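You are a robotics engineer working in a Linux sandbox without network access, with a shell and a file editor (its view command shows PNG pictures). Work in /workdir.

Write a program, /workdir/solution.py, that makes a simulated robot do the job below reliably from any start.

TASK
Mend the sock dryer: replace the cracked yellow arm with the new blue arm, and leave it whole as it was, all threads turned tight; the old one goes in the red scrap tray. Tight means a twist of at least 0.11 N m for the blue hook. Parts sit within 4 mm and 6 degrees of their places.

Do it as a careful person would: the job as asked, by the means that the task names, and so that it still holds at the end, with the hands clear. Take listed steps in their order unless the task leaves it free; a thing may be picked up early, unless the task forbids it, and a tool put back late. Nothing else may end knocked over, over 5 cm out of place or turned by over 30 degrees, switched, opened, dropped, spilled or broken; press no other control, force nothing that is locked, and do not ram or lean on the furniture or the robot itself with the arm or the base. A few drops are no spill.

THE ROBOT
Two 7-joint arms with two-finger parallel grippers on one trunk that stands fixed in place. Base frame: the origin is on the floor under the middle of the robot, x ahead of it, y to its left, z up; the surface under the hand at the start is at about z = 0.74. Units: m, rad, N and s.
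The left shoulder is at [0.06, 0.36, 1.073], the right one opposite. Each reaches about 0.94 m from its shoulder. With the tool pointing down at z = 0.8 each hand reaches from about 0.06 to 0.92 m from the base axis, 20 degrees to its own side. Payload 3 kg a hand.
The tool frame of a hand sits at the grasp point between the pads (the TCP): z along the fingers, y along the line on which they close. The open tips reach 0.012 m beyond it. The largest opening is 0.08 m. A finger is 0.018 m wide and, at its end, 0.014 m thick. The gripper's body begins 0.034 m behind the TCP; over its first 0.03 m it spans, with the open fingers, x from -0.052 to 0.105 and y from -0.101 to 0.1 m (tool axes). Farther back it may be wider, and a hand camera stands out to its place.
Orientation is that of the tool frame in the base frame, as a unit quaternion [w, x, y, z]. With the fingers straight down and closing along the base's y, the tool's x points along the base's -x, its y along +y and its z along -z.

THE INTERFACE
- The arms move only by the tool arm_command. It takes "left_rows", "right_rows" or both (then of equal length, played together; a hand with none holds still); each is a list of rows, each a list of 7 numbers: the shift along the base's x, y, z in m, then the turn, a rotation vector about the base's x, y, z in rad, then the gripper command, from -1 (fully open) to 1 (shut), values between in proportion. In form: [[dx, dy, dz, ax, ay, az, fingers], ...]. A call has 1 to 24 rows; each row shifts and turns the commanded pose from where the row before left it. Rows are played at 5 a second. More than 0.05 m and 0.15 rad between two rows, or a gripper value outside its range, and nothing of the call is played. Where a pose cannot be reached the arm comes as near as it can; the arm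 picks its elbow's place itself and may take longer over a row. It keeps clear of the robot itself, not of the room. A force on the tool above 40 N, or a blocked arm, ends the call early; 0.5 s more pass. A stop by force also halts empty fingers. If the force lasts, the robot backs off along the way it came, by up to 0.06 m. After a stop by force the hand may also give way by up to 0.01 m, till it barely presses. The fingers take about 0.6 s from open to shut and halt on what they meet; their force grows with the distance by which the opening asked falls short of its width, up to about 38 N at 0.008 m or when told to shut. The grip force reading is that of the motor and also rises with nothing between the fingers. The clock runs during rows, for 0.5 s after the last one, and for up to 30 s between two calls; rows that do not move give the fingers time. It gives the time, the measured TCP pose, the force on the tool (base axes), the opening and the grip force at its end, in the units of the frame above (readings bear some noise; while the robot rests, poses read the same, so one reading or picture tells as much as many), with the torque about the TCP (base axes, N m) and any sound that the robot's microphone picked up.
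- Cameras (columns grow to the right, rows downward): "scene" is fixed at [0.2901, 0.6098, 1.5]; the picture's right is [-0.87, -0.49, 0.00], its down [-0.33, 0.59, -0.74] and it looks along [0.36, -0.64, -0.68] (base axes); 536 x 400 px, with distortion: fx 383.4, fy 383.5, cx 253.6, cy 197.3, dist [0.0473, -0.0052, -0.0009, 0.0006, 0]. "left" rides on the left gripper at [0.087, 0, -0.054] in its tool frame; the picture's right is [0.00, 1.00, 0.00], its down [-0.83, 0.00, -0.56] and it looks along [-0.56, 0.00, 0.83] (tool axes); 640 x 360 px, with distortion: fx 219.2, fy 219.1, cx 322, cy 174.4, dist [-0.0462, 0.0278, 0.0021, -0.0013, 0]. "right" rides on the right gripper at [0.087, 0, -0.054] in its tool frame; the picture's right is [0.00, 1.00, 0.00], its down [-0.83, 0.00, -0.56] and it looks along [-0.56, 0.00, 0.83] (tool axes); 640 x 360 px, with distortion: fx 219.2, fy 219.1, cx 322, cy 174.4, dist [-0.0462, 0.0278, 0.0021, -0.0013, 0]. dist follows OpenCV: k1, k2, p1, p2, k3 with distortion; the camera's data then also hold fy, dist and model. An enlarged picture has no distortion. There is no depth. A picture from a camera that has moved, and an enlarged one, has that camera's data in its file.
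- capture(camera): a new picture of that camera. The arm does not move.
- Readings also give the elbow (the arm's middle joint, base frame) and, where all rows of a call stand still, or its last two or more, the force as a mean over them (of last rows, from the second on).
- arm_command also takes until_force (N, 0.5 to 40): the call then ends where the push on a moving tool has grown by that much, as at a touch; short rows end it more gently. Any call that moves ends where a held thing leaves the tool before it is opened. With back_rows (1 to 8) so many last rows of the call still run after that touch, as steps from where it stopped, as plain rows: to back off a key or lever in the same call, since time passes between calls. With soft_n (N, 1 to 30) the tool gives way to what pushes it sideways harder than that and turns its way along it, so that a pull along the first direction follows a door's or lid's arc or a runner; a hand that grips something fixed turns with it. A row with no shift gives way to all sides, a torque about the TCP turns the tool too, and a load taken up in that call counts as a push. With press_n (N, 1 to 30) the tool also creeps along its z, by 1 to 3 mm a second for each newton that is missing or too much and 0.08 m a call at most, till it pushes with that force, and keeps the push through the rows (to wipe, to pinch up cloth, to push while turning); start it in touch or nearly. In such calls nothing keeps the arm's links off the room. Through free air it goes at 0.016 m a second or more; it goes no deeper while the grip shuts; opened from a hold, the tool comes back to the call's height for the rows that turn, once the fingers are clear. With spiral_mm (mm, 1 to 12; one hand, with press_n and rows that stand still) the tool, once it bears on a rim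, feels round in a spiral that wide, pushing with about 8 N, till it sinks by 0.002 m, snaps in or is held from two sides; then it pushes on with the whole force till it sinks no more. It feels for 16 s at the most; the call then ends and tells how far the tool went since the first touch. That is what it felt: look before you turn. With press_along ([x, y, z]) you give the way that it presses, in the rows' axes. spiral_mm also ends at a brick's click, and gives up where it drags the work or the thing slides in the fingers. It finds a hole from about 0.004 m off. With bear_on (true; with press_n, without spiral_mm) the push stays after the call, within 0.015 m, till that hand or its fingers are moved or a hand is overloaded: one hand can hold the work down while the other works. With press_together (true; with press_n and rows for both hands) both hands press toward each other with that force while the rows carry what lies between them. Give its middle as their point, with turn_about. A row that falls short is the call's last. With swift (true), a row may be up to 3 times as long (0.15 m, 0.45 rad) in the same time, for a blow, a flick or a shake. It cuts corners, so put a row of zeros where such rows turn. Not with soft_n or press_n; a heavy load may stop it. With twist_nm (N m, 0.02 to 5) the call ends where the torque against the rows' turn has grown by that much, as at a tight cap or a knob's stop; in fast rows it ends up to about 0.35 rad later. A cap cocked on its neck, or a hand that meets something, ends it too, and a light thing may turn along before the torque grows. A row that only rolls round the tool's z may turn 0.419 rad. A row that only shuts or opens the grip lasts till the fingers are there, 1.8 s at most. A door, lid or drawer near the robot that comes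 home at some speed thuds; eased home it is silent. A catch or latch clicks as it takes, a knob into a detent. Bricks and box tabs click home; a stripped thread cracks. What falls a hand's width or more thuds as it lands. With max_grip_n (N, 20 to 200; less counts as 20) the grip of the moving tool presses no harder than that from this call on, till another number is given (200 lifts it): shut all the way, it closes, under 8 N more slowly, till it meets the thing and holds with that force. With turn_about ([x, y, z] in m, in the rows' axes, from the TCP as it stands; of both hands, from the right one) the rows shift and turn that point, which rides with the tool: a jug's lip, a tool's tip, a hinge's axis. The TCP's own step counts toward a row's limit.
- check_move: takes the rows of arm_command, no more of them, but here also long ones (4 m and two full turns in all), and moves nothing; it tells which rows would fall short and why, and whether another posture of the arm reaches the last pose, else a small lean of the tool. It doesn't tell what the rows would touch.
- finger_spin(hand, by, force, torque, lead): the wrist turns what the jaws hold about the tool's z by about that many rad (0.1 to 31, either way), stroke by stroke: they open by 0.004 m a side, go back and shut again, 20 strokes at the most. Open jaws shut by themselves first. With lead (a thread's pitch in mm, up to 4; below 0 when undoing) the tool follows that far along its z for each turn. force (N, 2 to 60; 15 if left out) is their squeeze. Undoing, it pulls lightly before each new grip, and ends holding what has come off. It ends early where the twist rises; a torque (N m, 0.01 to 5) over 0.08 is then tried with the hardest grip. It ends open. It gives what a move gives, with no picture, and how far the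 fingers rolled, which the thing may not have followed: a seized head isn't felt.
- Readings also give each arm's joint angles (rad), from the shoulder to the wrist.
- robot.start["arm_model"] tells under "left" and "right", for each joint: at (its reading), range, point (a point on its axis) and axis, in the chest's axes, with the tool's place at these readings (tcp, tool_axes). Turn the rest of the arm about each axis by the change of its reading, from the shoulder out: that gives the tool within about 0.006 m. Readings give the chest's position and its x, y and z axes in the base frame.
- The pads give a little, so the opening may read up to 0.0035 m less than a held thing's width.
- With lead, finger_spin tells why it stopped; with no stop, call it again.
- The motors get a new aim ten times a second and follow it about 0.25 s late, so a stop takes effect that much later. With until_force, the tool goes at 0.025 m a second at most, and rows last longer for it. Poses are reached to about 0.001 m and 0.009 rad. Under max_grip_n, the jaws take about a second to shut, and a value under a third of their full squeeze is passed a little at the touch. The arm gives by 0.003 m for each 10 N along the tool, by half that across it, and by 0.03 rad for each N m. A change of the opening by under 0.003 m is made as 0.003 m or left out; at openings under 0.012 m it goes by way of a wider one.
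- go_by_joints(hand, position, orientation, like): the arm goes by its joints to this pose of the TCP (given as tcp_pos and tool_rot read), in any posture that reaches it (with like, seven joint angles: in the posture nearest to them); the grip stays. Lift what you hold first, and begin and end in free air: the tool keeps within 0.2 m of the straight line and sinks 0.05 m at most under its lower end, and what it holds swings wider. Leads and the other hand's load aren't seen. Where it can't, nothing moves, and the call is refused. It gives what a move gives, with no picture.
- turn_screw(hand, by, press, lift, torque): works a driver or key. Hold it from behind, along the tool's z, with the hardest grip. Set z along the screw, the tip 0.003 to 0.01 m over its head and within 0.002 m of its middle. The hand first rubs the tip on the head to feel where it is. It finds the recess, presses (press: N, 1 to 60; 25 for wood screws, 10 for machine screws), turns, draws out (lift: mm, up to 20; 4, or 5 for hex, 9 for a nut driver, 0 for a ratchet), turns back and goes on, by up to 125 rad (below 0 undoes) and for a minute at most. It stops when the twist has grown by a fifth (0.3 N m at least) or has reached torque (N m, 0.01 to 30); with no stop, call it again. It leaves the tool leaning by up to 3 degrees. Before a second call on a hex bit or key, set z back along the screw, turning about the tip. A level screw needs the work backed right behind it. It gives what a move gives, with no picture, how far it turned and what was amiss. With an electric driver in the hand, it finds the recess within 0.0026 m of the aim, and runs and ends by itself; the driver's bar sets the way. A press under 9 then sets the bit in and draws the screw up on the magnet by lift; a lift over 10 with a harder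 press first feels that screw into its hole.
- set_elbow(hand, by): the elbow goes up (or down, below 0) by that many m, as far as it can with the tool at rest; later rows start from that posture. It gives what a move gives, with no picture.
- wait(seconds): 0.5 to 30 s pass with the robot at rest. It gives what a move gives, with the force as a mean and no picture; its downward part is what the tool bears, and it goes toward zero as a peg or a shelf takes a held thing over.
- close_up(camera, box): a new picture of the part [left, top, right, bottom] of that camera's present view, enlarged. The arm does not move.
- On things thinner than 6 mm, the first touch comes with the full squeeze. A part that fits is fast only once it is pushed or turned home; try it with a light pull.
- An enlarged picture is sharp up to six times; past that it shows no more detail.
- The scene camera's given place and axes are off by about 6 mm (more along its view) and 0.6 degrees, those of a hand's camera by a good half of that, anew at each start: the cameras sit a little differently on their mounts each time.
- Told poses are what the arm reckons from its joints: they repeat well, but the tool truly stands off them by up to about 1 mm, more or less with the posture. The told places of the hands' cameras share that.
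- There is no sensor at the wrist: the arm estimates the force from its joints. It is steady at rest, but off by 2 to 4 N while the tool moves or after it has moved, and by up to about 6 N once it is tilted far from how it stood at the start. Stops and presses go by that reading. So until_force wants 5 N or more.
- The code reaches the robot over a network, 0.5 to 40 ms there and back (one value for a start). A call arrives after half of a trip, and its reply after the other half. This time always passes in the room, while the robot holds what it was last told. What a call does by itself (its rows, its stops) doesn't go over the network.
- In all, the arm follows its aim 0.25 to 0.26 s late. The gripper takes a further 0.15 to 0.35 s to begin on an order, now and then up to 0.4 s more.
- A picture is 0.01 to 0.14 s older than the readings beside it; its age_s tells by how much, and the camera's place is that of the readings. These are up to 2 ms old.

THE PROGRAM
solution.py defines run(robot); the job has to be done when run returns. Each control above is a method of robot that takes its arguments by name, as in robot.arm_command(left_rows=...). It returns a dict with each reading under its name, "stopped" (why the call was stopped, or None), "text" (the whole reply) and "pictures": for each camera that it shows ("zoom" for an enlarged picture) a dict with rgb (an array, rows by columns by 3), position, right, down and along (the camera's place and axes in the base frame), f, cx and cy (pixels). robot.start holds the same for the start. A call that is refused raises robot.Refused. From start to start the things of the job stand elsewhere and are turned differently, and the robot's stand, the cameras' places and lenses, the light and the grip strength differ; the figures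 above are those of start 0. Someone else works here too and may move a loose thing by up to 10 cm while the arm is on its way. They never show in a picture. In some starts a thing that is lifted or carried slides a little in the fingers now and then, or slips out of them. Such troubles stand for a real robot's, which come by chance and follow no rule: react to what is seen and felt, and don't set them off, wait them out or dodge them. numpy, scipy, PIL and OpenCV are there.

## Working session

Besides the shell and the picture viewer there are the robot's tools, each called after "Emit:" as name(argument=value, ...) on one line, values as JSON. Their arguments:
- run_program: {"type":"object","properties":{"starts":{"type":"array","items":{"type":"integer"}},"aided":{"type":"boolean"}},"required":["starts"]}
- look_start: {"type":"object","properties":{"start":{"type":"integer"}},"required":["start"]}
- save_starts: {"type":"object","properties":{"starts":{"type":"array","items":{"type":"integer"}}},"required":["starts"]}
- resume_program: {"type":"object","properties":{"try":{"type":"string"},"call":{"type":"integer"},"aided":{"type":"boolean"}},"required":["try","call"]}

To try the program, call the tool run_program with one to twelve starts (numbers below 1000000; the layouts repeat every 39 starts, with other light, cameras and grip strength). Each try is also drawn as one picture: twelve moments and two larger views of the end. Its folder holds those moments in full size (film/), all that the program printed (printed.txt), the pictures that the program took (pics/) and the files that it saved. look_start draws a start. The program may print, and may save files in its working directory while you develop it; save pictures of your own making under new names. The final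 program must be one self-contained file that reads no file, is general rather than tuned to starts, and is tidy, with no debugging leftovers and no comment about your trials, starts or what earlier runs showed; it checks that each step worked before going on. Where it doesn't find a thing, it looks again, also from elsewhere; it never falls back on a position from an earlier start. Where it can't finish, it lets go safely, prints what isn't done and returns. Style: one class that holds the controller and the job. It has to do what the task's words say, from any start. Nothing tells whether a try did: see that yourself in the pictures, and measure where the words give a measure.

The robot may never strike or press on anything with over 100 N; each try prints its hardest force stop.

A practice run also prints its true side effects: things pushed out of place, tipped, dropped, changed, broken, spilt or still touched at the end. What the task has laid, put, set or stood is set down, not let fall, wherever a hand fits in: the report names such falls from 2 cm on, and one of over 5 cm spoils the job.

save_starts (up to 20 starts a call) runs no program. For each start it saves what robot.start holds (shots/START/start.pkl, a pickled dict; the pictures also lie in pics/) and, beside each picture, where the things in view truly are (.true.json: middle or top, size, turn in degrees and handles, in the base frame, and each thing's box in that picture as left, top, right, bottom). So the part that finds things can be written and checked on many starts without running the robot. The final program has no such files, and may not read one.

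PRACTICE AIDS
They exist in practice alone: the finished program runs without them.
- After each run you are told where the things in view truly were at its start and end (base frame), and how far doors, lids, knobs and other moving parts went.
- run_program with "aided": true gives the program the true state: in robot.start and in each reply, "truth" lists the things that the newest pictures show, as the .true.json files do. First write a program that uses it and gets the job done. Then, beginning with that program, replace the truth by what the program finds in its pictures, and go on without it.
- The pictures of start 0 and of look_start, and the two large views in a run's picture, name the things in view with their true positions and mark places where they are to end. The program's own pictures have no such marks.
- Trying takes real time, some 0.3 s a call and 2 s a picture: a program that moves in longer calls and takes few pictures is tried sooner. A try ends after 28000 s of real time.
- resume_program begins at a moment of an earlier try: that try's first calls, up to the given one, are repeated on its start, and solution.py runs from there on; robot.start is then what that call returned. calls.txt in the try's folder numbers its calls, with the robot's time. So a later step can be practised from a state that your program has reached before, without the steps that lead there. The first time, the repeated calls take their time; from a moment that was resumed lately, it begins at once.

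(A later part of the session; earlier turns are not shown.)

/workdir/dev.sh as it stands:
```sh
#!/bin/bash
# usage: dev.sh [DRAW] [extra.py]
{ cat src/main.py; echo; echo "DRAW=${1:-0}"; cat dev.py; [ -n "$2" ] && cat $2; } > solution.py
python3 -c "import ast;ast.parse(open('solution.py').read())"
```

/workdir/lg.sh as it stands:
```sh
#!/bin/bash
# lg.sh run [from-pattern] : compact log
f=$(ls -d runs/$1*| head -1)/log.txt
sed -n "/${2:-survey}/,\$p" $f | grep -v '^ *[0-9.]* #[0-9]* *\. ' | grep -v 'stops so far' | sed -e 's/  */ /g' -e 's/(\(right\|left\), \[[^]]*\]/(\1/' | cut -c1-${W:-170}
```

```bash
cd /workdir && W=190 ./lg.sh 045_start12 "." | grep -n -i -E "hook|drop|Trouble" | head -70; cat dd.sh; cat drop.py; cat dev.py
```

```text
10: 5.9 #4 TRUTH blue hook [0.73, -0.15, 0.882] -90.0 0
17: 29.4 #26 > locate(right, hook)
19: 32.0 #28 > take_off(hook)
20: 32.0 #28 > fetch(hook, f, right)
22: 32.0 #28 > pick_up(right, hook, ([-11.0 0.0 75.0 | 180.0 0.0 180.0], 0.0080))
29: 48.9 #41 < turn_hook(right, 1.0747, 0.1400) = None tcp [739.0 -155.4 914.4 | 151.9 0.0 0.1] F[-2.6, 1.4, -0.3] M[-0.14, -0.17, -0.08] op 0.0078
33: 64.7 #49 < turn_hook(right, 3.1323, 0.1400) = None tcp [719.8 -144.5 915.2 | 151.8 -0.2 0.1] F[-6.3, 1.0, 2.0] M[-0.19, -0.03, -0.14] op 0.0073
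37: 80.5 #57 < turn_hook(right, 3.1416, 0.1400) = None tcp [739.9 -155.7 915.8 | 152.0 -0.1 0.0] F[-7.9, -0.9, -0.8] M[-0.04, -0.19, 0.08] op 0.0078
41: 96.6 #65 < turn_hook(right, 3.1252, 0.1400) = None tcp [720.6 -145.1 915.6 | 151.8 0.0 0.0] F[-3.0, -0.1, 0.0] M[-0.35, 0.02, -0.1] op 0.0078
45: 112.5 #73 < turn_hook(right, 3.1416, 0.1400) = None tcp [739.7 -155.4 916.7 | 152.3 0.1 0.1] F[-7.6, -4.1, -1.3] M[0.13, -0.31, -0.15] op 0.0078
49: 128.3 #81 < turn_hook(right, 3.1224, 0.1400) = None tcp [720.2 -144.9 917.6 | 152.0 -0.0 -0.1] F[-6.8, -2.3, 1.2] M[0.14, -0.02, -0.11] op 0.0073
53: 144.2 #89 < turn_hook(right, 3.1416, 0.1400) = None tcp [740.1 -155.6 917.6 | 153.0 -0.2 0.1] F[-7.2, -2.5, -1.3] M[0.15, -0.18, -0.14] op 0.0078
57: 160.3 #97 < turn_hook(right, 3.1107, 0.1400) = None tcp [720.6 -144.8 918.8 | 151.9 0.3 0.2] F[-4.3, -1.8, 2.2] M[-0.06, 0.1, -0.21] op 0.0073
61: 176.2 #105 < turn_hook(right, 3.1416, 0.1400) = None tcp [739.4 -155.0 918.2 | 152.6 0.2 -0.1] F[-0.9, 2.1, 1.9] M[-0.21, -0.02, -0.02] op 0.0078
71: 185.1 #110 TRUTH blue hook [0.575, -0.368, 0.844] -150.0 1
80: 194.4 #117 > locate(right, hook)
81: 197.8 #120 TRUTH blue hook [0.574, -0.369, 0.783] -150.0 0
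123: 271.7 #169 DROP old arm row 1/23 at [-15.6 8.8 171.5 | 149.9 1.8 -0.1] hub [ 0.73 -0.15]
217: 419.3 #263 DROP lid row 11/27 at [-104.8 123.6 106.6 | 150.1 -0.2 0.1] hub [ 0.73 -0.15]
252: 474.3 #301 > locate(right, hook)
255: 476.5 #303 > fit_hook(hook)
256: 476.5 #303 > fetch(hook, f, right)
258: 476.5 #303 > pick_up(right, hook, ([-11.0 0.0 75.0 | 180.0 0.0 180.0], 0.0080))
266: 499.1 #318 DROP hook row 9/23 at [-81.0 -112.4 107.1 | 68.3 -0.1 -0.0] hub [ 0.73 -0.15]
267: 499.1 #318 ! line_up RuntimeError('the hook slipped out of the right hand')
268: 499.1 #318 ! fit_hook RuntimeError('the hook slipped out of the right hand')
269: 499.1 #318 > locate(right, hook)
270: 499.1 #318 > hunt(right, hook, [ 0.6493 -0.2629 0.8891])
271: 505.4 #322 TRUTH blue hook [0.637, -0.281, 0.783] -119.0 0
275: 510.3 #326 > fit_hook(hook)
276: 510.3 #326 > fetch(hook, f, right)
278: 510.3 #326 > pick_up(right, hook, ([11.0 0.0 75.0 | -0.0 0.0 180.0], 0.0080))
286: 536.3 #338 TRUTH blue hook [0.73, -0.149, 0.924] 110.0 0
289: 537.1 #340 TRUTH blue hook [0.73, -0.15, 0.918] 110.0 0
299: 557.6 #354 < turn_hook(right, -2.4094, 0.1400) = None tcp [720.7 -145.0 916.8 | -28.8 -0.3 0.1] F[-5.8, -5.3, 4.2] M[0.08, -0.39, -0.02] op 0.0081
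304: 573.5 #362 < turn_hook(right, -3.0989, 0.1400) = None tcp [739.8 -155.1 916.7 | -26.8 -0.2 0.3] F[-5.2, -2.0, 1.6] M[0.27, -0.28, -0.05] op 0.0081
308: 588.8 #368 < turn_hook(right, -3.1416, 0.1400) = stopped in row 23 (right hand): the force on the tool passed its limit at 40 N (the readings are from after the stop); the commanded pose is
311: 590.5 #370 < turn_hook(right, -0.0350, 0.0200) = None tcp [719.6 -145.4 915.3 | -25.2 -0.1 0.1] F[-0.7, -1.5, 1.6] M[0.18, -0.04, -0.05] op 0.0081
313: 592.2 #372 < turn_hook(right, -0.0350, 0.0200) = None tcp [719.7 -145.1 915.5 | -27.0 -0.1 0.2] F[0.4, -1.6, 1.6] M[0.16, 0.05, 0.0] op 0.0081
315: 593.8 #374 < turn_hook(right, -0.0350, 0.0200) = None tcp [719.9 -144.7 915.5 | -29.0 -0.1 0.1] F[0.0, -0.3, 2.6] M[0.04, -0.05, 0.0] op 0.0081
317: 595.5 #376 < turn_hook(right, -0.0350, 0.0200) = None tcp [720.0 -144.3 915.5 | -31.0 -0.1 0.1] F[-0.6, 0.2, 2.0] M[-0.08, -0.09, -0.03] op 0.0081
319: 597.2 #378 < turn_hook(right, -0.0350, 0.0200) = None tcp [720.2 -144.0 915.4 | -33.0 -0.1 0.1] F[-2.0, -0.9, 2.2] M[0.06, -0.25, -0.03] op 0.0081
321: 598.8 #380 < turn_hook(right, -0.0350, 0.0200) = None tcp [720.3 -143.6 915.4 | -35.0 -0.0 0.3] F[-1.7, -1.1, 0.5] M[0.03, -0.31, -0.01] op 0.0081
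323: 600.5 #382 < turn_hook(right, -0.0350, 0.0200) = None tcp [720.5 -143.3 915.4 | -36.8 -0.1 0.1] F[-1.3, -1.4, 0.8] M[0.03, -0.17, -0.05] op 0.0081
328: 615.2 #389 < turn_hook(right, -2.9683, 0.1400) = None tcp [739.7 -155.2 916.5 | -27.1 -0.1 0.5] F[-3.0, -0.2, -0.6] M[0.01, -0.11, -0.1] op 0.0076
331: 629.1 #395 < turn_hook(right, -3.1416, 0.1400) = None tcp [719.9 -144.9 915.4 | -28.1 -0.4 0.2] F[-5.1, -0.7, 0.8] M[0.14, -0.27, -0.02] op 0.0078
334: 643.2 #401 < turn_hook(right, -3.1127, 0.1400) = None tcp [740.1 -155.5 915.6 | -26.7 0.0 0.1] F[-3.7, 1.8, -0.2] M[-0.21, -0.07, 0.04] op 0.0073
337: 656.3 #407 < turn_hook(right, -2.7668, 0.1400) = None tcp [719.3 -149.1 913.9 | -6.0 0.0 0.5] F[-3.7, -2.5, -0.8] M[0.32, -0.22, -0.02] op 0.0078
338: 658.0 #408 < turn_hook(right, -0.3718, 0.0700) = None tcp [720.3 -145.1 913.6 | -27.2 -0.1 0.6] F[-7.1, -4.7, -0.6] M[0.51, -0.48, -0.11] op 0.0078
341: 677.4 #415 < turn_hook(right, -3.1260, 0.0700) = None tcp [739.5 -155.2 914.3 | -26.9 -0.2 -0.1] F[-1.2, -0.4, 0.0] M[-0.17, -0.03, -0.06] op 0.0073
345: 690.3 #421 < turn_hook(right, -3.1416, 0.0700) = stopped in row 16 (right hand): the torque grew by the amount asked; the commanded pose is now the measured one tcp [730.6 -161.1 914.8 | 92
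348: 692.2 #423 < turn_hook(right, -0.0350, 0.0200) = None tcp [730.7 -161.0 914.8 | 91.3 -1.2 -0.7] F[-1.1, 1.2, 1.1] M[-0.13, -0.07, 0.41] op 0.0073
350: 694.0 #425 < turn_hook(right, -0.0350, 0.0200) = None tcp [730.4 -161.1 914.8 | 89.4 -1.2 -0.7] F[-0.6, 0.6, 1.0] M[0.11, -0.13, 0.6] op 0.0076
352: 695.6 #427 < turn_hook(right, -0.0350, 0.0200) = None tcp [730.1 -161.1 914.9 | 87.5 -1.1 -0.7] F[2.3, -1.9, 1.3] M[0.21, -0.2, 0.55] op 0.0076
354: 697.3 #429 < turn_hook(right, -0.0350, 0.0200) = None tcp [729.9 -161.2 914.8 | 85.4 -1.1 -0.7] F[3.6, -0.9, 1.8] M[0.07, -0.21, 0.48] op 0.0076
356: 699.0 #431 < turn_hook(right, -0.0350, 0.0200) = None tcp [729.8 -161.2 914.8 | 83.5 -1.2 -1.1] F[5.6, 0.1, 1.7] M[0.16, -0.27, 0.58] op 0.0078
358: 700.6 #433 < turn_hook(right, -0.0350, 0.0200) = None tcp [729.7 -161.3 914.8 | 81.8 -1.1 -1.1] F[4.5, -0.9, 1.4] M[0.23, -0.26, 0.63] op 0.0081
360: 702.3 #435 < turn_hook(right, -0.0350, 0.0200) = None tcp [729.5 -161.4 914.8 | 79.8 -0.8 -1.0] F[7.2, -0.1, 0.7] M[-0.11, -0.37, 0.59] op 0.0087
365: 712.2 #446 > locate(right, hook)
367: 714.9 #448 TRUTH blue hook [0.73, -0.15, 0.882] 87.0 0
#!/bin/bash
# dd.sh DRAW SEED 'dict'
{ echo "SEED=$2; DROPS=$3"; cat drop.py; } > /tmp/drop_extra.py; ./dev.sh $1 /tmp/drop_extra.py

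# ---- induced drops: DROPS = {step number: probability}
import os
_rng = [None]; _step = [-1]; _armed = [False]
_bring = DryerRepair.bring
def _bring2(self, *a):
    if _rng[0] is None: _rng[0] = np.random.default_rng(int(abs(self.robot.start['left_tcp_pos'][0] * 1e4)) + SEED)
    step = {'take_off': 0 if a[0] == 'hook' else 1, 'scrap': 2, 'fit_arm': 3, 'fit_lid': 4, 'fit_hook': 5}[a[1].__name__]
    if step > _step[0]:
        _step[0] = step
        _armed[0] = a[0] if _rng[0].random() < DROPS.get(step, 0) else False
    return _bring(self, *a)
DryerRepair.bring = _bring2
_carry = DryerRepair.carry
def _carry2(self, hand, goal):
    if _armed[0] != self.held[hand][0] or norm(goal[:2, 3] - self.tool(hand)[:2, 3]) < 0.08: return _carry(self, hand, goal)
    _armed[0] = False
    def play(hand, steps, **o):
        del self.play
        k = int(_rng[0].integers(0, len(steps) - 1))
        if SEED >= 100:
            r = norm(self.tool(hand)[:2, 3] + np.cumsum(steps, 0)[:, :2] - self.dryer[hand][:2, 3], axis=1)
            ks = np.nonzero((r > 0.03) & (r < 0.16))[0]
            if len(ks): k = int(_rng[0].choice(ks))
        op = float(1 - (self.width[hand] + 0.014) / 0.04)
        rows = [[*map(float, s), 1.0 if i < k else op] for i, s in enumerate((list(steps) + [np.zeros(6)] * 3)[:k + 3])] + [[0.] * 6 + [op]] + [[0.] * 6 + [1.0]] * 3
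        for i in range(0, len(rows), 24): self.now = self.robot.arm_command(**{hand + '_rows': rows[i:i + 24]})
        name, ih = self.held[hand]
        L('DROP', name, f'row {k}/{len(steps)} at', P(inv(frame(self.dryer[hand][:3, 3] - (0, 0, .081))) @ self.tool(hand) @ ih), 'hub', self.dryer[hand][:2, 3].round(3))
        return None
    self.play = play
    return _carry(self, hand, goal)
DryerRepair.carry = _carry2


# ======== development hooks (never part of the final file) ========
import functools, time, pickle, traceback, warnings; warnings.simplefilter('ignore')
_LOG = open('log.txt', 'w')
_depth = [0]
_J = [None]
def L(*a):
    t = _J[0].now['time'] if _J[0] else 0
    print(f"{t:6.1f} #{_N[0]:<4}" + '  ' * _depth[0], *a, file=_LOG, flush=True)
_N = [0]
def P(T):
    if T is None: return 'None'
    return f"[{T[0,3]*1e3:.1f} {T[1,3]*1e3:.1f} {T[2,3]*1e3:.1f} | {' '.join('%.1f'%v for v in Rotation.from_matrix(T[:3,:3]).as_euler('ZYX',degrees=True))}]"
def F(x):
    if isinstance(x, np.ndarray) and x.shape == (4, 4): return P(x)
    if isinstance(x, np.ndarray): return str(x.round(4)) if x.size < 13 else f'arr{x.shape}'
    if isinstance(x, (float, np.floating)): return f'{x:.4f}'
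    if isinstance(x, dict): return 'view'
    if callable(x): return 'f'
    if isinstance(x, (tuple, list)): return '(' + ', '.join(F(v) for v in x) + ')' if len(x) < 7 else f'list{len(x)}'
    return str(x)
def _state(j, hand):
    n = j.now
    return f"tcp {P(j.tool(hand) @ j.DOWN)} F{n[hand+'_contact_force']} M{n[hand+'_moment']} op {n[hand+'_opening']}"
def _trace(name, state=False, args=True, head=True):
    f = getattr(DryerRepair, name)
    @functools.wraps(f)
    def g(self, *a, **k):
        desc = name + '(' + (', '.join(F(v) for v in a) if args else '') + ')'
        if head: L('>', desc)
        _depth[0] += head
        try: r = f(self, *a, **k)
        except Exception as e:
            _depth[0] -= head; L('!', name, repr(e)); raise
        _depth[0] -= head
        if r is not None or state or not head:
            L('<', name if head else desc, '=', F(r), _state(self, a[0]) if state else '')
        return r
    setattr(DryerRepair, name, g)
for n in 'take_off scrap fit_arm fit_lid fit_hook survey calibrate locate hunt pick_up put_aside put_down line_up find_socket work_in let_down unscrew start_thread screw_on tighten hand_over fetch withdraw rake_out draw_rake'.split(): _trace(n)
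for n in 'feel settle turn_hook is_fast regrip let_go twist tip_over turn_over'.split(): _trace(n, state=True, head=False)
for n in 'measure_dryer glance recognise free_place choose_grip plan_stroke is_scrapped is_fitted'.split(): _trace(n, args=False, head=False)
_trace('examine', args=False, head=False)
def _after(name, fn):
    f = getattr(DryerRepair, name)
    def g(self, *a, **k):
        pre = (dict(self.dryer), dict(self.held))
        r = f(self, *a, **k); fn(self, pre, *a); return r
    setattr(DryerRepair, name, g)
_after('solve_mount', lambda j, pre, h, *a: L('mount', h, P(inv(j.told_mount[h]) @ j.mount[h]), 'dryer', P(j.dryer[h])))
_after('measure_grip', lambda j, pre, h, *a: L('grip change(tool frame)', P(j.held[h][1] @ inv(pre[1][h][1])), 'now', P(j.tool(h) @ j.held[h][1])))
_fit = DryerRepair.fit
_K = [0]
def _fit2(self, models, poses, doubt, reach=0.008):
    x, shares = _fit(self, models, poses, doubt, reach)
    if DRAW in (1, 3):
        for (view, pieces, colour, hiders), pose, sh in zip(models, poses(x), shares):
            im = np.clip(view['rgb'], 0, 255).astype(np.uint8).copy()
            pts, nrm = self.outline(view, pose, pieces, hiders)
            for u in self.pixels(view, apply(pose, pts)):
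                cv2.circle(im, tuple(int(v) for v in u * 8), 7, (0, 255, 0), -1, cv2.LINE_AA, 3)
            cv2.putText(im, f'{sh:.2f}', (5, 350), 0, 0.6, (255, 0, 0), 2)
            cv2.imwrite(f'fit_{_N[0]:03d}_{_K[0]:03d}.jpg', im[..., ::-1]); _K[0] += 1
    return x, shares
DryerRepair.fit = _fit2
class _Spy:
    def __init__(s, r): s._r = r; s.start = r.start; s.Refused = r.Refused; s.last = {}
    def __getattr__(s, n):
        f = getattr(s._r, n)
        def g(**k):
            _N[0] += 1
            try: r = f(**k)
            except s.Refused as e:
                L('REFUSED', n, str(e)[:200]); raise
            if r.get('stopped'): L('STOP', r['stopped'][:90])
            if DRAW > 1 and n == 'arm_command':
                h = 'left' if 'left_rows' in k else 'right'
                L('      .', len(k[h + '_rows']), (np.sum(k[h + '_rows'], 0)[:3] * 1e3).round(1), '->', (np.array(r[h + '_tcp_pos']) * 1e3).round(1), r[h + '_contact_force'], r[h + '_moment'], r[h + '_opening'], h[0], np.round(r[h + '_joint angles'], 2).tolist())
            if DRAW > 1 and n == 'go_by_joints':
                h = k['hand']; L('      . J', np.round(k['position'], 3), '->', (np.array(r[h + '_tcp_pos']) * 1e3).round(1), h[0], np.round(r[h + '_joint angles'], 2).tolist())
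            extra = [l for l in r['text'].split('\n') if l and not l.startswith(('left_', 'right_', 'time', 'chest', 'stopped in', 'stops so far', 'right joints', 'left joints'))]
            if extra and n not in ('capture', 'close_up'): L('TEXT', extra)
            if n in ('capture', 'close_up') and r.get('truth'):
                tr = r['truth'] if isinstance(r['truth'], list) else r['truth']['things']
                for t in tr:
                    if 'centre' not in t: continue
                    key = t['name']; val = (t['centre'], t['yaw'], t.get('tilt'))
                    old = s.last.setdefault(key, [])
                    if val not in (old if key == 'blue arm' else old[-1:]):
                        old.append(val); L('   TRUTH', key, *val)
            return r
        return g
def run(robot):
    t0 = time.process_time()
    j = _J[0] = DryerRepair(_Spy(robot))
    try: j.run()
    except Exception as e:
        L(traceback.format_exc()); print('CRASH', repr(e))
    L('cpu', time.process_time() - t0)
_top = [0, -1]
_bring0 = DryerRepair.bring
def _save(j):
    pickle.dump(dict({k: v for k, v in j.__dict__.items() if k not in ('robot', 'now', 'play')}, _step=_top[1], _start=j.robot.start), open(f'state_{_N[0]}.pkl', 'wb'))
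def _bring1(self, *a):
    if _top[0] == 0:
        _top[1] += 1
        if _top[1] < getattr(self, '_first', 0): return
        _save(self)
    _top[0] += 1
    try: return _bring0(self, *a)
    finally: _top[0] -= 1
DryerRepair.bring = _bring1
_locate0 = DryerRepair.locate
def _locate1(self, hand, name):
    if name in self.lost: _save(self)
    return _locate0(self, hand, name)
DryerRepair.locate = _locate1
_so = DryerRepair.set_opening
def _so2(self, hand, width):
    _so(self, hand, width)
    if width in (0, 0.071): L('closed', self.opening(hand))
DryerRepair.set_opening = _so2
```

```bash
cd /workdir && cat off.py; ls runs/045_start12 | head -40; ls runs/045_start12/pics | awk -F_ '$1>=315 && $1<=330'; W=190 ./lg.sh 045_start12 "." | sed -n 266,290p; cat /tmp/h.py
```

```text
"""offline helpers: a job object from a saved start, views from saved pictures"""
import pickle,sys,json,numpy as np,cv2,importlib
sys.path.insert(0,'src')
from main import *
np.set_printoptions(precision=4,suppress=True,linewidth=200)
class R: pass
def P(T):
    return 'None' if T is None else f"[{T[0,3]*1e3:.1f} {T[1,3]*1e3:.1f} {T[2,3]*1e3:.1f} | {' '.join('%.1f'%v for v in Rotation.from_matrix(T[:3,:3]).as_euler('ZYX',degrees=True))}]"
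def U(x,y,z,a,b,c): return frame(np.array([x,y,z])/1e3,Rotation.from_euler('ZYX',[a,b,c],degrees=True).as_matrix())
def job(s):
    r=R(); r.start=pickle.load(open(f'shots/{s}/start.pkl','rb')); return DryerRepair(r)
def pic(path):
    p=json.load(open(path+'.json')); p['rgb']=cv2.imread(path+'.png')[...,::-1].copy(); return p
def draw(j,view,pose,pieces,hiders=(),k=1):
    im=np.clip(view['rgb'],0,255).astype(np.uint8).copy()
    im=cv2.resize(im,None,fx=k,fy=k,interpolation=cv2.INTER_CUBIC)
    T=inv(j.camera(view))@pose
    pts,_=j.outline(view,T,pieces,j.in_the_way(view,hiders))
    for u in j.pixels(view,apply(T,pts)): cv2.circle(im,tuple(int(v) for v in ((u+.5)*k-.5)*8),8,(0,255,0),-1,cv2.LINE_AA,3)
    return im[...,::-1]
import re,glob
def from_run(run):
    s=int(run.split('start')[1]); j=job(s)
    for h in ('right','left'): j.note(j.view(h,j.robot.start['pictures'][h]))
    for l in open(f'runs/{run}/log.txt'):
        m=re.search(r'mount (\w+) \[(.*?)\] dryer \[(.*?)\]',l)
        if m:
            f=lambda t:U(*[float(v) for v in t.replace('|',' ').split()])
            h=m[1]; j.mount[h]=j.told_mount[h]@f(m[2]); j.dryer[h]=f(m[3]); j.table=j.dryer[h][2,3]-j.HUB_HEIGHT; j.note_parts(j.dryer[h])
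    return j
def wides(run):
    return [p[:-4] for p in sorted(glob.glob(f'runs/{run}/pics/*.png')) if ('left' in p or 'right' in p) and '000_' not in p]
calls.txt
film
film.png
log.txt
pics
printed.txt
solution.py
state_120.pkl
state_147.pkl
state_169.pkl
state_213.pkl
state_246.pkl
state_26.pkl
state_263.pkl
state_301.pkl
state_318.pkl
329_zoom.json
329_zoom.png
 499.1 #318 DROP hook row 9/23 at [-81.0 -112.4 107.1 | 68.3 -0.1 -0.0] hub [ 0.73 -0.15]
 499.1 #318 ! line_up RuntimeError('the hook slipped out of the right hand')
 499.1 #318 ! fit_hook RuntimeError('the hook slipped out of the right hand')
 499.1 #318 > locate(right, hook)
 499.1 #318 > hunt(right, hook, [ 0.6493 -0.2629 0.8891])
 505.4 #322 TRUTH blue hook [0.637, -0.281, 0.783] -119.0 0
 510.3 #326 < recognise() = ([638.5 -280.5 739.0 | -118.4 0.3 0.3], 0.7937) 
 510.3 #326 < hunt = ([638.5 -280.5 739.0 | -118.4 0.3 0.3], 0.7937) 
 510.3 #326 < is_fitted() = False 
 510.3 #326 > fit_hook(hook)
 510.3 #326 > fetch(hook, f, right)
 510.3 #326 < choose_grip() = (right, ([11.0 0.0 75.0 | -0.0 0.0 180.0], 0.0080)) 
 510.3 #326 > pick_up(right, hook, ([11.0 0.0 75.0 | -0.0 0.0 180.0], 0.0080))
 520.8 #330 < examine() = ([638.0 -280.4 740.4 | -118.8 0.1 0.0], 0.9216) 
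 521.6 #331 < settle(right) = None tcp [632.5 -290.5 845.5 | 61.4 0.1 -0.2] F[-1.7, 1.0, 0.3] M[-0.27, -0.13, -0.02] op 0.0302
 524.2 #332 < feel(right) = 0.0001 tcp [632.5 -290.1 815.4 | 60.9 0.2 -0.1] F[0.1, 0.8, 2.6] M[-0.14, 0.0, 0.05] op 0.0302
 527.2 #334 closed 0.0076
 530.6 #335 < feel(right, 15) = 0.0004 tcp [632.5 -290.5 860.6 | 60.9 -0.4 -0.1] F[-1.1, 2.8, -0.2] M[-0.31, -0.1, -0.15] op 0.0076
 530.6 #335 < fetch = right 
 530.6 #335 > line_up(right, 0.0200)
 536.3 #338 TRUTH blue hook [0.73, -0.149, 0.924] 110.0 0
 536.3 #338 < examine() = ([730.3 -149.3 881.8 | 109.5 -0.3 -0.0], 0.8532) 
 536.3 #338 grip change(tool frame) [0.5 0.0 0.1 | 0.2 -0.0 -0.1] now [730.3 -149.3 881.8 | 109.5 -0.3 -0.0]
 537.1 #340 TRUTH blue hook [0.73, -0.15, 0.918] 110.0 0
 537.1 #340 < measure_dryer() = [730.1 -150.2 821.0 | 149.9 0.0 -0.0] 
import sys; sys.path.insert(0,'/tmp')
from r import *
for run in ('032_start0','032_start15','032_start13'):
  for name in ('lid','hook','old arm','new arm'):
    j,hub=setup(run)
    j.pose['old arm']=frame(hub+(.07,.33,-.072),(0,0,np.pi))@frame(turn=(np.pi/2,0,0))
    j.pose['hook']=frame(hub+(-.155,-.215,-.081)); j.pose['lid']=frame(hub+(-.16,-.13,-.081)); j.pose['new arm']=j.dryer['right']@j.slot(0,j.ARM_SAG)
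    j.pose.pop(name)
    og=j.other_grips(name)
    grips=[j.top_grips(name)[0],og[-1],og[0]]+([(U(0,0,9,-90,55.6,0),.03),(U(0,0,9,90,55.6,0),.03),(U(0,0,9,-90,124,0),.03)] if name=='hook' else [])
    out=[]
    for g in grips:
      for hand,user in (('right','right'),('right','left'),('left','right')):
        j.held={hand:(name,inv(g[0]))}; j.width[hand]=g[1]
        j.travel=lambda *a:None; j.look=lambda *a:None; j.note_table=lambda *a:None
        t0=time.process_time()
        try: p=j.free_place(hand,user); out.append('%.0f,%.0f'%tuple((p[:2,3]-hub[:2])*1e3))
        except RuntimeError: out.append('NONE')
        if time.process_time()-t0>2: out[-1]+='(%.0fs)'%(time.process_time()-t0)
      out.append('|')
    print(run[4:],name,*out)
```

```bash
cd /workdir && W=200 ./lg.sh 045_start20 "." | grep -n -E "DROP|Trouble|! |rake|choose_grip|free_place|hand_over|put_aside|fetch|TRUTH|plan_stroke" | tail -70; cat runs/045_start20/printed.txt
```

```text
453: 831.4 #532 TRUTH cracked yellow arm [0.553, 0.107, 0.831] -120.0 23
463: 854.9 #544 TRUTH cracked yellow arm [0.545, 0.114, 0.745] -127.0 90
465: 854.9 #544 < choose_grip() = (left, ([45.0 7.0 -6.0 | -180.0 0.0 -90.0], 0.0120)) 
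473: 874.9 #559 > hand_over(left, f)
474: 874.9 #560 TRUTH cracked yellow arm [0.538, 0.121, 0.76] -127.0 90
478: 874.9 #562 < hand_over = False 
479: 874.9 #562 > put_aside(left, left)
480: 874.9 #562 < free_place() = [537.4 117.7 739.4 | -150.0 0.0 0.0] 
481: 880.1 #565 TRUTH cracked yellow arm [0.538, 0.117, 0.805] -150.0 90
483: 880.1 #567 TRUTH cracked yellow arm [0.539, 0.117, 0.805] -150.0 90
492: 896.8 #577 TRUTH cracked yellow arm [0.539, 0.116, 0.745] -150.0 90
494: 896.8 #577 < choose_grip() = (left, ([45.0 7.0 -6.0 | -180.0 0.0 -90.0], 0.0120)) 
502: 916.5 #592 > hand_over(left, f)
503: 916.5 #593 TRUTH cracked yellow arm [0.539, 0.116, 0.757] -150.0 90
507: 916.5 #595 < hand_over = False 
508: 916.5 #595 > put_aside(left, left)
509: 916.5 #595 < free_place() = [537.4 117.7 739.4 | -150.0 0.0 0.0] 
510: 921.5 #598 TRUTH cracked yellow arm [0.538, 0.118, 0.805] -150.0 90
514: 921.5 #601 TRUTH cracked yellow arm [0.538, 0.118, 0.806] -150.0 90
521: 938.7 #610 TRUTH cracked yellow arm [0.538, 0.117, 0.745] -150.0 90
523: 938.7 #610 < choose_grip() = (left, ([45.0 7.0 -6.0 | -180.0 0.0 -90.0], 0.0120)) 
531: 953.5 #619 > hand_over(left, f)
532: 953.5 #620 TRUTH cracked yellow arm [0.538, 0.117, 0.76] -150.0 90
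536: 953.5 #622 < hand_over = False 
537: 953.5 #622 > put_aside(left, left)
538: 953.5 #622 < free_place() = [537.4 117.7 739.4 | -150.0 0.0 0.0] 
539: 958.4 #625 TRUTH cracked yellow arm [0.539, 0.118, 0.805] -150.0 89
550: 976.3 #638 TRUTH cracked yellow arm [0.538, 0.117, 0.745] -150.0 90
552: 976.3 #638 < choose_grip() = (left, ([45.0 7.0 -6.0 | -180.0 0.0 -90.0], 0.0120)) 
561: 993.7 #649 > hand_over(left, f)
562: 993.7 #650 TRUTH cracked yellow arm [0.538, 0.117, 0.76] -150.0 90
566: 993.7 #652 < hand_over = False 
567: 993.7 #652 > put_aside(left, left)
568: 993.7 #652 < free_place() = [537.4 117.7 739.4 | -150.0 0.0 0.0] 
569: 998.8 #655 TRUTH cracked yellow arm [0.538, 0.118, 0.805] -150.0 90
579:1015.6 #667 TRUTH cracked yellow arm [0.539, 0.117, 0.745] -150.0 90
581:1015.6 #667 < choose_grip() = (left, ([45.0 7.0 -6.0 | -180.0 0.0 -90.0], 0.0120)) 
589:1034.2 #681 > hand_over(left, f)
590:1034.2 #682 TRUTH cracked yellow arm [0.539, 0.116, 0.76] -150.0 90
594:1034.2 #684 < hand_over = False 
595:1034.2 #684 > put_aside(left, left)
596:1034.2 #684 < free_place() = [537.4 117.7 739.4 | -150.0 0.0 0.0] 
597:1039.2 #687 TRUTH cracked yellow arm [0.539, 0.117, 0.804] -149.0 92
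606:1055.7 #697 TRUTH cracked yellow arm [0.539, 0.117, 0.745] -150.0 90
608:1055.7 #697 < choose_grip() = (left, ([45.0 7.0 -6.0 | -180.0 0.0 -90.0], 0.0120)) 
617:1075.2 #712 > hand_over(left, f)
618:1075.2 #713 TRUTH cracked yellow arm [0.539, 0.116, 0.76] -150.0 90
622:1075.2 #715 < hand_over = False 
623:1075.2 #715 > put_aside(left, left)
624:1075.2 #715 < free_place() = [537.4 117.7 739.4 | -150.0 0.0 0.0] 
625:1080.2 #718 TRUTH cracked yellow arm [0.539, 0.117, 0.806] -150.0 90
627:1080.2 #719 TRUTH cracked yellow arm [0.539, 0.118, 0.805] -150.0 90
628:1080.2 #720 TRUTH cracked yellow arm [0.539, 0.118, 0.806] -150.0 90
638:1097.9 #731 TRUTH cracked yellow arm [0.538, 0.117, 0.745] -150.0 90
640:1097.9 #731 ! fetch RuntimeError('the old arm could not be taken the right way')
647:1100.9 #735 > fetch(old arm, f, left)
648:1100.9 #735 < choose_grip() = (left, ([45.0 7.0 -6.0 | -180.0 0.0 -90.0], 0.0120)) 
656:1122.7 #751 ! pick_up RuntimeError('the fingers missed the old arm')
657:1122.7 #751 ! fetch RuntimeError('the fingers missed the old arm')
658:1122.7 #751 ! scrap RuntimeError('the fingers missed the old arm')
660:1128.3 #754 TRUTH cracked yellow arm [0.568, 0.057, 0.745] -152.0 90
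666:1130.4 #756 > fetch(old arm, f, left)
667:1130.4 #756 < choose_grip() = None 
668:1130.4 #756 > rake_out(old arm)
669:1130.4 #756 ! rake_out LookupError('neither hand can get at the old arm')
670:1130.4 #756 ! fetch LookupError('neither hand can get at the old arm')
671:1130.4 #756 ! scrap LookupError('neither hand can get at the old arm')
672:1130.4 #756 ! rake_out LookupError('neither hand can get at the old arm')
673:1130.4 #756 ! fetch LookupError('neither hand can get at the old arm')
674:1130.4 #756 ! fit_hook LookupError('neither hand can get at the old arm')
Trouble: the hook slipped out of the right hand.
Trouble: the old arm slipped out of the left hand.
Trouble: the new arm slipped out of the right hand.
Trouble: the lid slipped out of the right hand.
Trouble: the old arm could not be taken the right way.
Trouble: the fingers missed the old arm.
Giving up: neither hand can get at the old arm. Not done: screw the hook tight.
```

```bash
cd /workdir && W=190 ./lg.sh 045_start12 "." | sed -n 8,30p; W=190 ./lg.sh 045_start12 "." | sed -n 62,84p; grep -h "TRUTH blue hook" runs/0[34]*/log.txt | wc -l; for d in runs/03[1-9]_* runs/04*_*; do [ -f $d/log.txt ] && echo $d $(grep -m1 "glance" $d/log.txt | cut -c 14-110) $(grep -m1 "examine" $d/log.txt | cut -c 18-110); done
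```

```text
 5.9 #4 TRUTH blue arm [0.648, -0.197, 0.785] -150.0 1
 5.9 #4 TRUTH hub lid [0.73, -0.15, 0.83] -90.0 0
 5.9 #4 TRUTH blue hook [0.73, -0.15, 0.882] -90.0 0
 5.9 #4 TRUTH cracked yellow arm [0.648, -0.103, 0.785] 150.0 1
 5.9 #4 TRUTH red scrap tray [0.73, 0.19, 0.755] -90.0 0
 5.9 #4 TRUTH leaflet [1.01, -0.138, 0.873] -88.0 0
 13.6 #13 mount left [1.6 0.9 -3.1 | -0.3 0.3 -0.1] dryer [730.3 -149.8 821.5 | 150.1 -0.0 -0.0]
 13.6 #13 > calibrate(right)
 29.4 #26 mount right [-3.0 -1.8 -2.8 | -0.2 0.1 -0.1] dryer [730.4 -150.4 821.0 | 150.0 0.0 -0.0]
 29.4 #26 > locate(right, hook)
 32.0 #28 < glance() = ([730.7 -150.3 838.5 | 88.9 0.0 0.0], 0.9500) 
 32.0 #28 > take_off(hook)
 32.0 #28 > fetch(hook, f, right)
 32.0 #28 < choose_grip() = (right, ([-11.0 0.0 75.0 | 180.0 0.0 180.0], 0.0080)) 
 32.0 #28 > pick_up(right, hook, ([-11.0 0.0 75.0 | 180.0 0.0 180.0], 0.0080))
 36.7 #31 < examine() = ([730.0 -149.7 838.6 | 89.9 0.0 -0.0], 0.9412) 
 41.1 #37 < settle(right) = None tcp [730.0 -160.8 943.1 | 89.5 0.1 -0.2] F[-2.3, 1.3, 0.5] M[-0.21, -0.15, 0.01] op 0.03
 43.7 #38 < feel(right) = 0.0007 tcp [730.2 -160.6 914.3 | 89.9 0.0 0.2] F[-1.3, -2.0, 2.1] M[0.22, -0.05, -0.03] op 0.03
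 46.7 #40 closed 0.0078
 46.7 #40 < fetch = right 
 46.7 #40 > unscrew(right)
 48.9 #41 < turn_hook(right, 1.0747, 0.1400) = None tcp [739.0 -155.4 914.4 | 151.9 0.0 0.1] F[-2.6, 1.4, -0.3] M[-0.14, -0.17, -0.08] op 0.0078
 50.7 #43 < is_fast(right) = True tcp [739.0 -155.4 914.4 | 151.8 0.0 0.1] F[-3.4, -0.1, -0.5] M[-0.13, -0.21, -0.05] op 0.0078
 177.1 #106 < is_fast(right) = False tcp [739.6 -155.2 920.0 | 152.3 0.2 0.2] F[-0.2, 1.1, -1.4] M[-0.19, -0.03, -0.11] op 0.0078
 179.3 #107 < feel(right, 15) = 0.0010 tcp [739.0 -155.2 940.8 | 152.3 0.1 0.1] F[-0.7, 1.6, -1.7] M[-0.18, -0.03, -0.15] op 0.0078
 179.3 #107 > put_aside(right, right)
 179.3 #107 < free_place() = [574.6 -368.2 740.0 | 30.0 0.0 0.0] 
 185.1 #110 TRUTH blue arm [0.73, -0.245, 0.784] -90.0 1
 185.1 #110 TRUTH blue arm [0.812, -0.197, 0.784] -30.0 1
 185.1 #110 TRUTH blue arm [0.812, -0.103, 0.784] 30.0 1
 185.1 #110 TRUTH blue arm [0.73, -0.056, 0.784] 90.0 1
 185.1 #110 TRUTH blue arm [0.648, -0.197, 0.784] -150.0 1
 185.1 #110 TRUTH blue hook [0.575, -0.368, 0.844] -150.0 1
 185.1 #110 TRUTH cracked yellow arm [0.648, -0.103, 0.784] 150.0 1
 185.1 #110 < examine() = ([575.9 -367.4 800.1 | 30.0 -0.6 -0.1], 0.8654) 
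 185.1 #110 grip change(tool frame) [-0.6 0.1 0.9 | 0.0 -0.0 -0.0] now [575.9 -367.4 800.1 | 30.0 -0.6 -0.1]
 185.1 #111 > put_down(right)
 187.3 #114 STOP stopped in row 13 (right hand): the force on the tool changed by as much as was asked; the
 190.3 #115 STOP stopped in row 2 (right hand): the force on the tool changed by as much as was asked; the 
 191.3 #115 < feel(right, 5) = 0.0069 tcp [565.5 -373.8 814.1 | 30.0 0.4 -0.0] F[-1.0, -0.9, 1.6] M[-0.06, -0.16, -0.06] op 0.0078
 194.4 #117 < let_go(right) = None tcp [564.9 -374.5 864.5 | 30.0 -0.2 0.2] F[-0.4, 0.4, -2.0] M[-0.17, -0.04, -0.19] op 0.0238
 194.4 #117 > locate(right, hook)
 197.8 #120 TRUTH blue hook [0.574, -0.369, 0.783] -150.0 0
 197.8 #120 < glance() = ([575.0 -369.4 738.6 | 29.8 0.1 -0.1], 0.8864) 
 197.8 #120 > locate(right, lid)
 199.9 #122 < glance() = ([730.6 -150.2 821.1 | 149.9 0.0 0.0], 0.8889) 
181
runs/031_start13 < glance() = ([780.0 49.9 838.1 | 90.4 -0.1 0.2], 0.9474) < examine() = ([780.0 50.6 838.6 | 90.6 -0.2 -0.0], 0.9100)
runs/031_start23 < glance() = ([730.6 -150.9 838.4 | 89.6 0.2 0.1], 0.9500) < examine() = ([729.9 -149.9 838.4 | 90.0 0.2 0.0], 0.9417)
runs/031_start24 < glance() = ([679.7 -50.4 837.9 | 89.7 0.1 0.1], 0.9688) < examine() = ([679.5 -50.1 837.7 | 89.9 0.1 0.0], 0.9515)
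runs/031_start25 < glance() = ([679.3 -50.0 838.4 | 89.9 0.1 0.1], 0.9524) < examine() = ([679.0 -48.6 838.9 | 89.9 0.2 0.1], 0.9417)
runs/031_start26 < glance() = ([679.8 -51.2 837.6 | 89.3 0.1 0.1], 1.0000) < examine() = ([679.6 -50.9 837.5 | 89.9 0.1 0.1], 0.9703)
runs/031_start27 < glance() = ([680.2 -151.5 838.3 | 89.2 0.1 0.1], 0.9815) < examine() = ([679.9 -150.6 837.9 | 89.9 0.0 0.0], 0.9643)
runs/031_start28 < glance() = ([680.1 49.3 838.7 | 90.2 -0.0 0.1], 0.9692) < examine() = ([679.8 49.0 838.9 | 90.5 0.0 -0.0], 0.9239)
runs/031_start29 < glance() = ([679.7 -50.9 838.5 | 89.6 0.1 0.1], 1.0000) < examine() = ([679.4 -49.9 838.4 | 89.9 0.1 0.1], 0.9470)
runs/032_start0 < glance() = ([680.5 -49.9 838.8 | 89.7 0.1 0.1], 0.9677) < examine() = ([679.5 -49.7 839.0 | 90.0 0.2 0.0], 0.9615)
runs/032_start13 < glance() = ([779.8 49.9 838.1 | 90.3 -0.1 0.1], 0.9483) < examine() = ([780.8 49.9 839.2 | 90.5 -0.3 -0.1], 0.9314)
runs/032_start15 < glance() = ([680.2 -151.0 838.7 | 89.8 0.1 0.1], 0.9310) < examine() = ([679.8 -150.5 838.6 | 89.9 0.1 0.0], 0.9417)
runs/032_start21 < glance() = ([679.1 -50.0 838.3 | 89.9 0.1 0.1], 0.9688) < examine() = ([679.5 -48.7 838.6 | 90.0 0.2 0.2], 0.9760)
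runs/032_start27 < glance() = ([680.4 -151.2 838.0 | 89.5 0.1 -0.0], 0.9464) < examine() = ([679.9 -151.1 837.8 | 89.9 -0.0 0.0], 0.9558)
runs/032_start28 < glance() = ([679.9 49.4 838.4 | 90.0 0.1 0.1], 0.9385) < examine() = ([680.2 49.4 838.7 | 90.4 0.0 -0.0], 0.9140)
runs/033_start11 < glance() = ([680.0 -49.7 838.0 | 90.0 0.1 0.0], 1.0000) < examine() = ([679.5 -49.2 838.1 | 90.1 0.0 0.1], 0.9417)
runs/033_start13 < glance() = ([779.4 50.0 838.1 | 90.1 -0.0 0.2], 0.9623) < examine() = ([780.1 49.9 838.9 | 90.5 -0.2 -0.0], 0.9400)
runs/033_start23 < glance() = ([730.6 -150.8 838.5 | 89.6 0.2 0.1], 0.9194) < examine() = ([730.4 -150.3 838.2 | 89.9 0.2 0.0], 0.9608)
runs/033_start25 < glance() = ([680.0 -49.3 838.6 | 90.0 0.1 0.2], 0.9677) < examine() = ([679.2 -49.0 838.5 | 89.9 0.1 0.1], 0.9385)
runs/033_start26 < glance() = ([680.0 -51.2 837.6 | 89.4 0.1 0.2], 1.0000) < examine() = ([680.0 -50.4 837.5 | 90.0 0.1 0.1], 0.9612)
runs/033_start34 < glance() = ([780.5 -98.1 839.4 | 89.7 0.0 0.1], 0.9649) < examine() = ([779.5 -97.8 838.8 | 90.0 -0.1 0.1], 0.9417)
runs/034_start0 < glance() = ([680.3 -49.9 839.2 | 89.8 0.1 0.1], 0.9836) < examine() = ([679.5 -49.4 839.1 | 89.9 0.2 0.0], 0.9459)
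runs/034_start15 < glance() = ([680.3 -150.6 838.6 | 89.5 0.1 0.2], 0.9000) < examine() = ([679.9 -150.1 838.4 | 89.8 0.1 -0.0], 0.9712)
runs/034_start21 < glance() = ([679.3 -49.8 838.2 | 89.9 0.1 0.2], 0.9839) < examine() = ([679.5 -49.1 838.0 | 90.0 0.1 0.1], 0.9704)
runs/034_start27 < glance() = ([680.3 -150.8 837.7 | 89.6 0.0 0.1], 0.9474) < examine() = ([680.0 -150.7 838.0 | 90.0 0.1 0.0], 0.9703)
runs/035_start0 < glance() = ([680.1 -50.1 839.4 | 89.8 0.1 0.0], 0.9385) < examine() = ([679.7 -49.5 839.3 | 90.0 0.2 0.0], 0.9722)
runs/035_start15 < glance() = ([680.2 -150.5 838.6 | 89.7 0.1 0.1], 0.8772) < examine() = ([679.7 -150.5 838.4 | 89.9 0.0 0.0], 0.9608)
runs/035_start21 < glance() = ([679.6 -49.8 838.0 | 89.7 0.1 0.2], 0.9841) < examine() = ([679.5 -49.0 838.3 | 90.0 0.2 0.1], 0.9574)
runs/037_start15 < glance() = ([637.0 -321.5 757.5 | -6.0 0.2 180.0], 1.0000) < examine() = ([636.8 -321.3 758.2 | 176.3 -0.2 -180.0], 0.9942)
runs/038_start15 < glance() = ([637.2 -321.6 757.5 | -5.8 0.2 180.0], 1.0000) < examine() = ([636.8 -321.1 757.9 | 174.9 -0.2 -180.0], 0.9942)
runs/039_start15 < glance() = ([637.2 -321.6 757.5 | -5.8 0.2 -180.0], 1.0000) < examine() = ([637.0 -321.1 758.1 | 174.0 -0.2 -180.0], 0.9942)
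runs/040_start15 < glance() = ([637.2 -321.6 757.5 | -5.8 0.2 -180.0], 1.0000) < examine() = ([637.0 -321.2 758.1 | 174.0 -0.2 -180.0], 0.9942)
runs/041_start15 < glance() = ([637.3 -321.6 757.5 | -5.8 0.2 180.0], 1.0000) < examine() = ([759.4 189.2 750.2 | 172.9 0.6 90.2], 0.6770)
runs/042_start15 < glance() = ([637.2 -321.6 757.5 | -5.8 0.2 -180.0], 1.0000) < examine() = ([637.0 -321.2 758.1 | 174.0 -0.2 -180.0], 0.9942)
runs/043_start15 < glance() = ([637.2 -321.6 757.5 | -5.8 0.2 180.0], 1.0000) < examine() = ([637.0 -321.3 757.9 | 174.9 -0.2 -180.0], 0.9943)
runs/044_start15 < glance() = ([637.2 -321.6 757.5 | -5.8 0.2 180.0], 1.0000) < examine() = ([636.8 -321.0 757.9 | 174.9 -0.2 -180.0], 0.9942)
runs/045_start12 < glance() = ([730.7 -150.3 838.5 | 88.9 0.0 0.0], 0.9500) < examine() = ([730.0 -149.7 838.6 | 89.9 0.0 -0.0], 0.9412)
runs/045_start13 < glance() = ([780.5 50.7 838.0 | 89.7 0.0 0.3], 0.9630) < examine() = ([780.1 50.0 838.3 | 90.9 -0.0 0.0], 0.9091)
runs/045_start2 < glance() = ([730.1 -100.3 838.4 | 89.8 0.1 -0.0], 0.9091) < examine() = ([729.8 -99.9 838.2 | 89.9 0.2 0.0], 0.9519)
runs/045_start20 < glance() = ([679.9 -51.6 838.1 | 90.2 0.2 -0.0], 0.9344) < examine() = ([680.1 -51.3 838.3 | 90.1 0.2 -0.1], 0.9200)
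runs/045_start6 < glance() = ([781.3 -100.9 838.9 | 90.0 0.1 0.0], 0.9492) < examine() = ([780.6 -100.0 838.6 | 89.8 0.1 -0.1], 0.9510)
runs/045_start7 < glance() = ([680.2 50.0 837.8 | 90.3 -0.1 0.2], 0.9344) < examine() = ([680.2 50.3 838.2 | 90.3 -0.2 -0.1], 0.9209)
runs/046_start13 < glance() = ([689.8 -280.9 831.9 | 0.1 0.0 -0.0], 0.8276) < examine() = ([696.4 -280.3 831.5 | 0.1 -0.0 -0.0], 0.9577)
```

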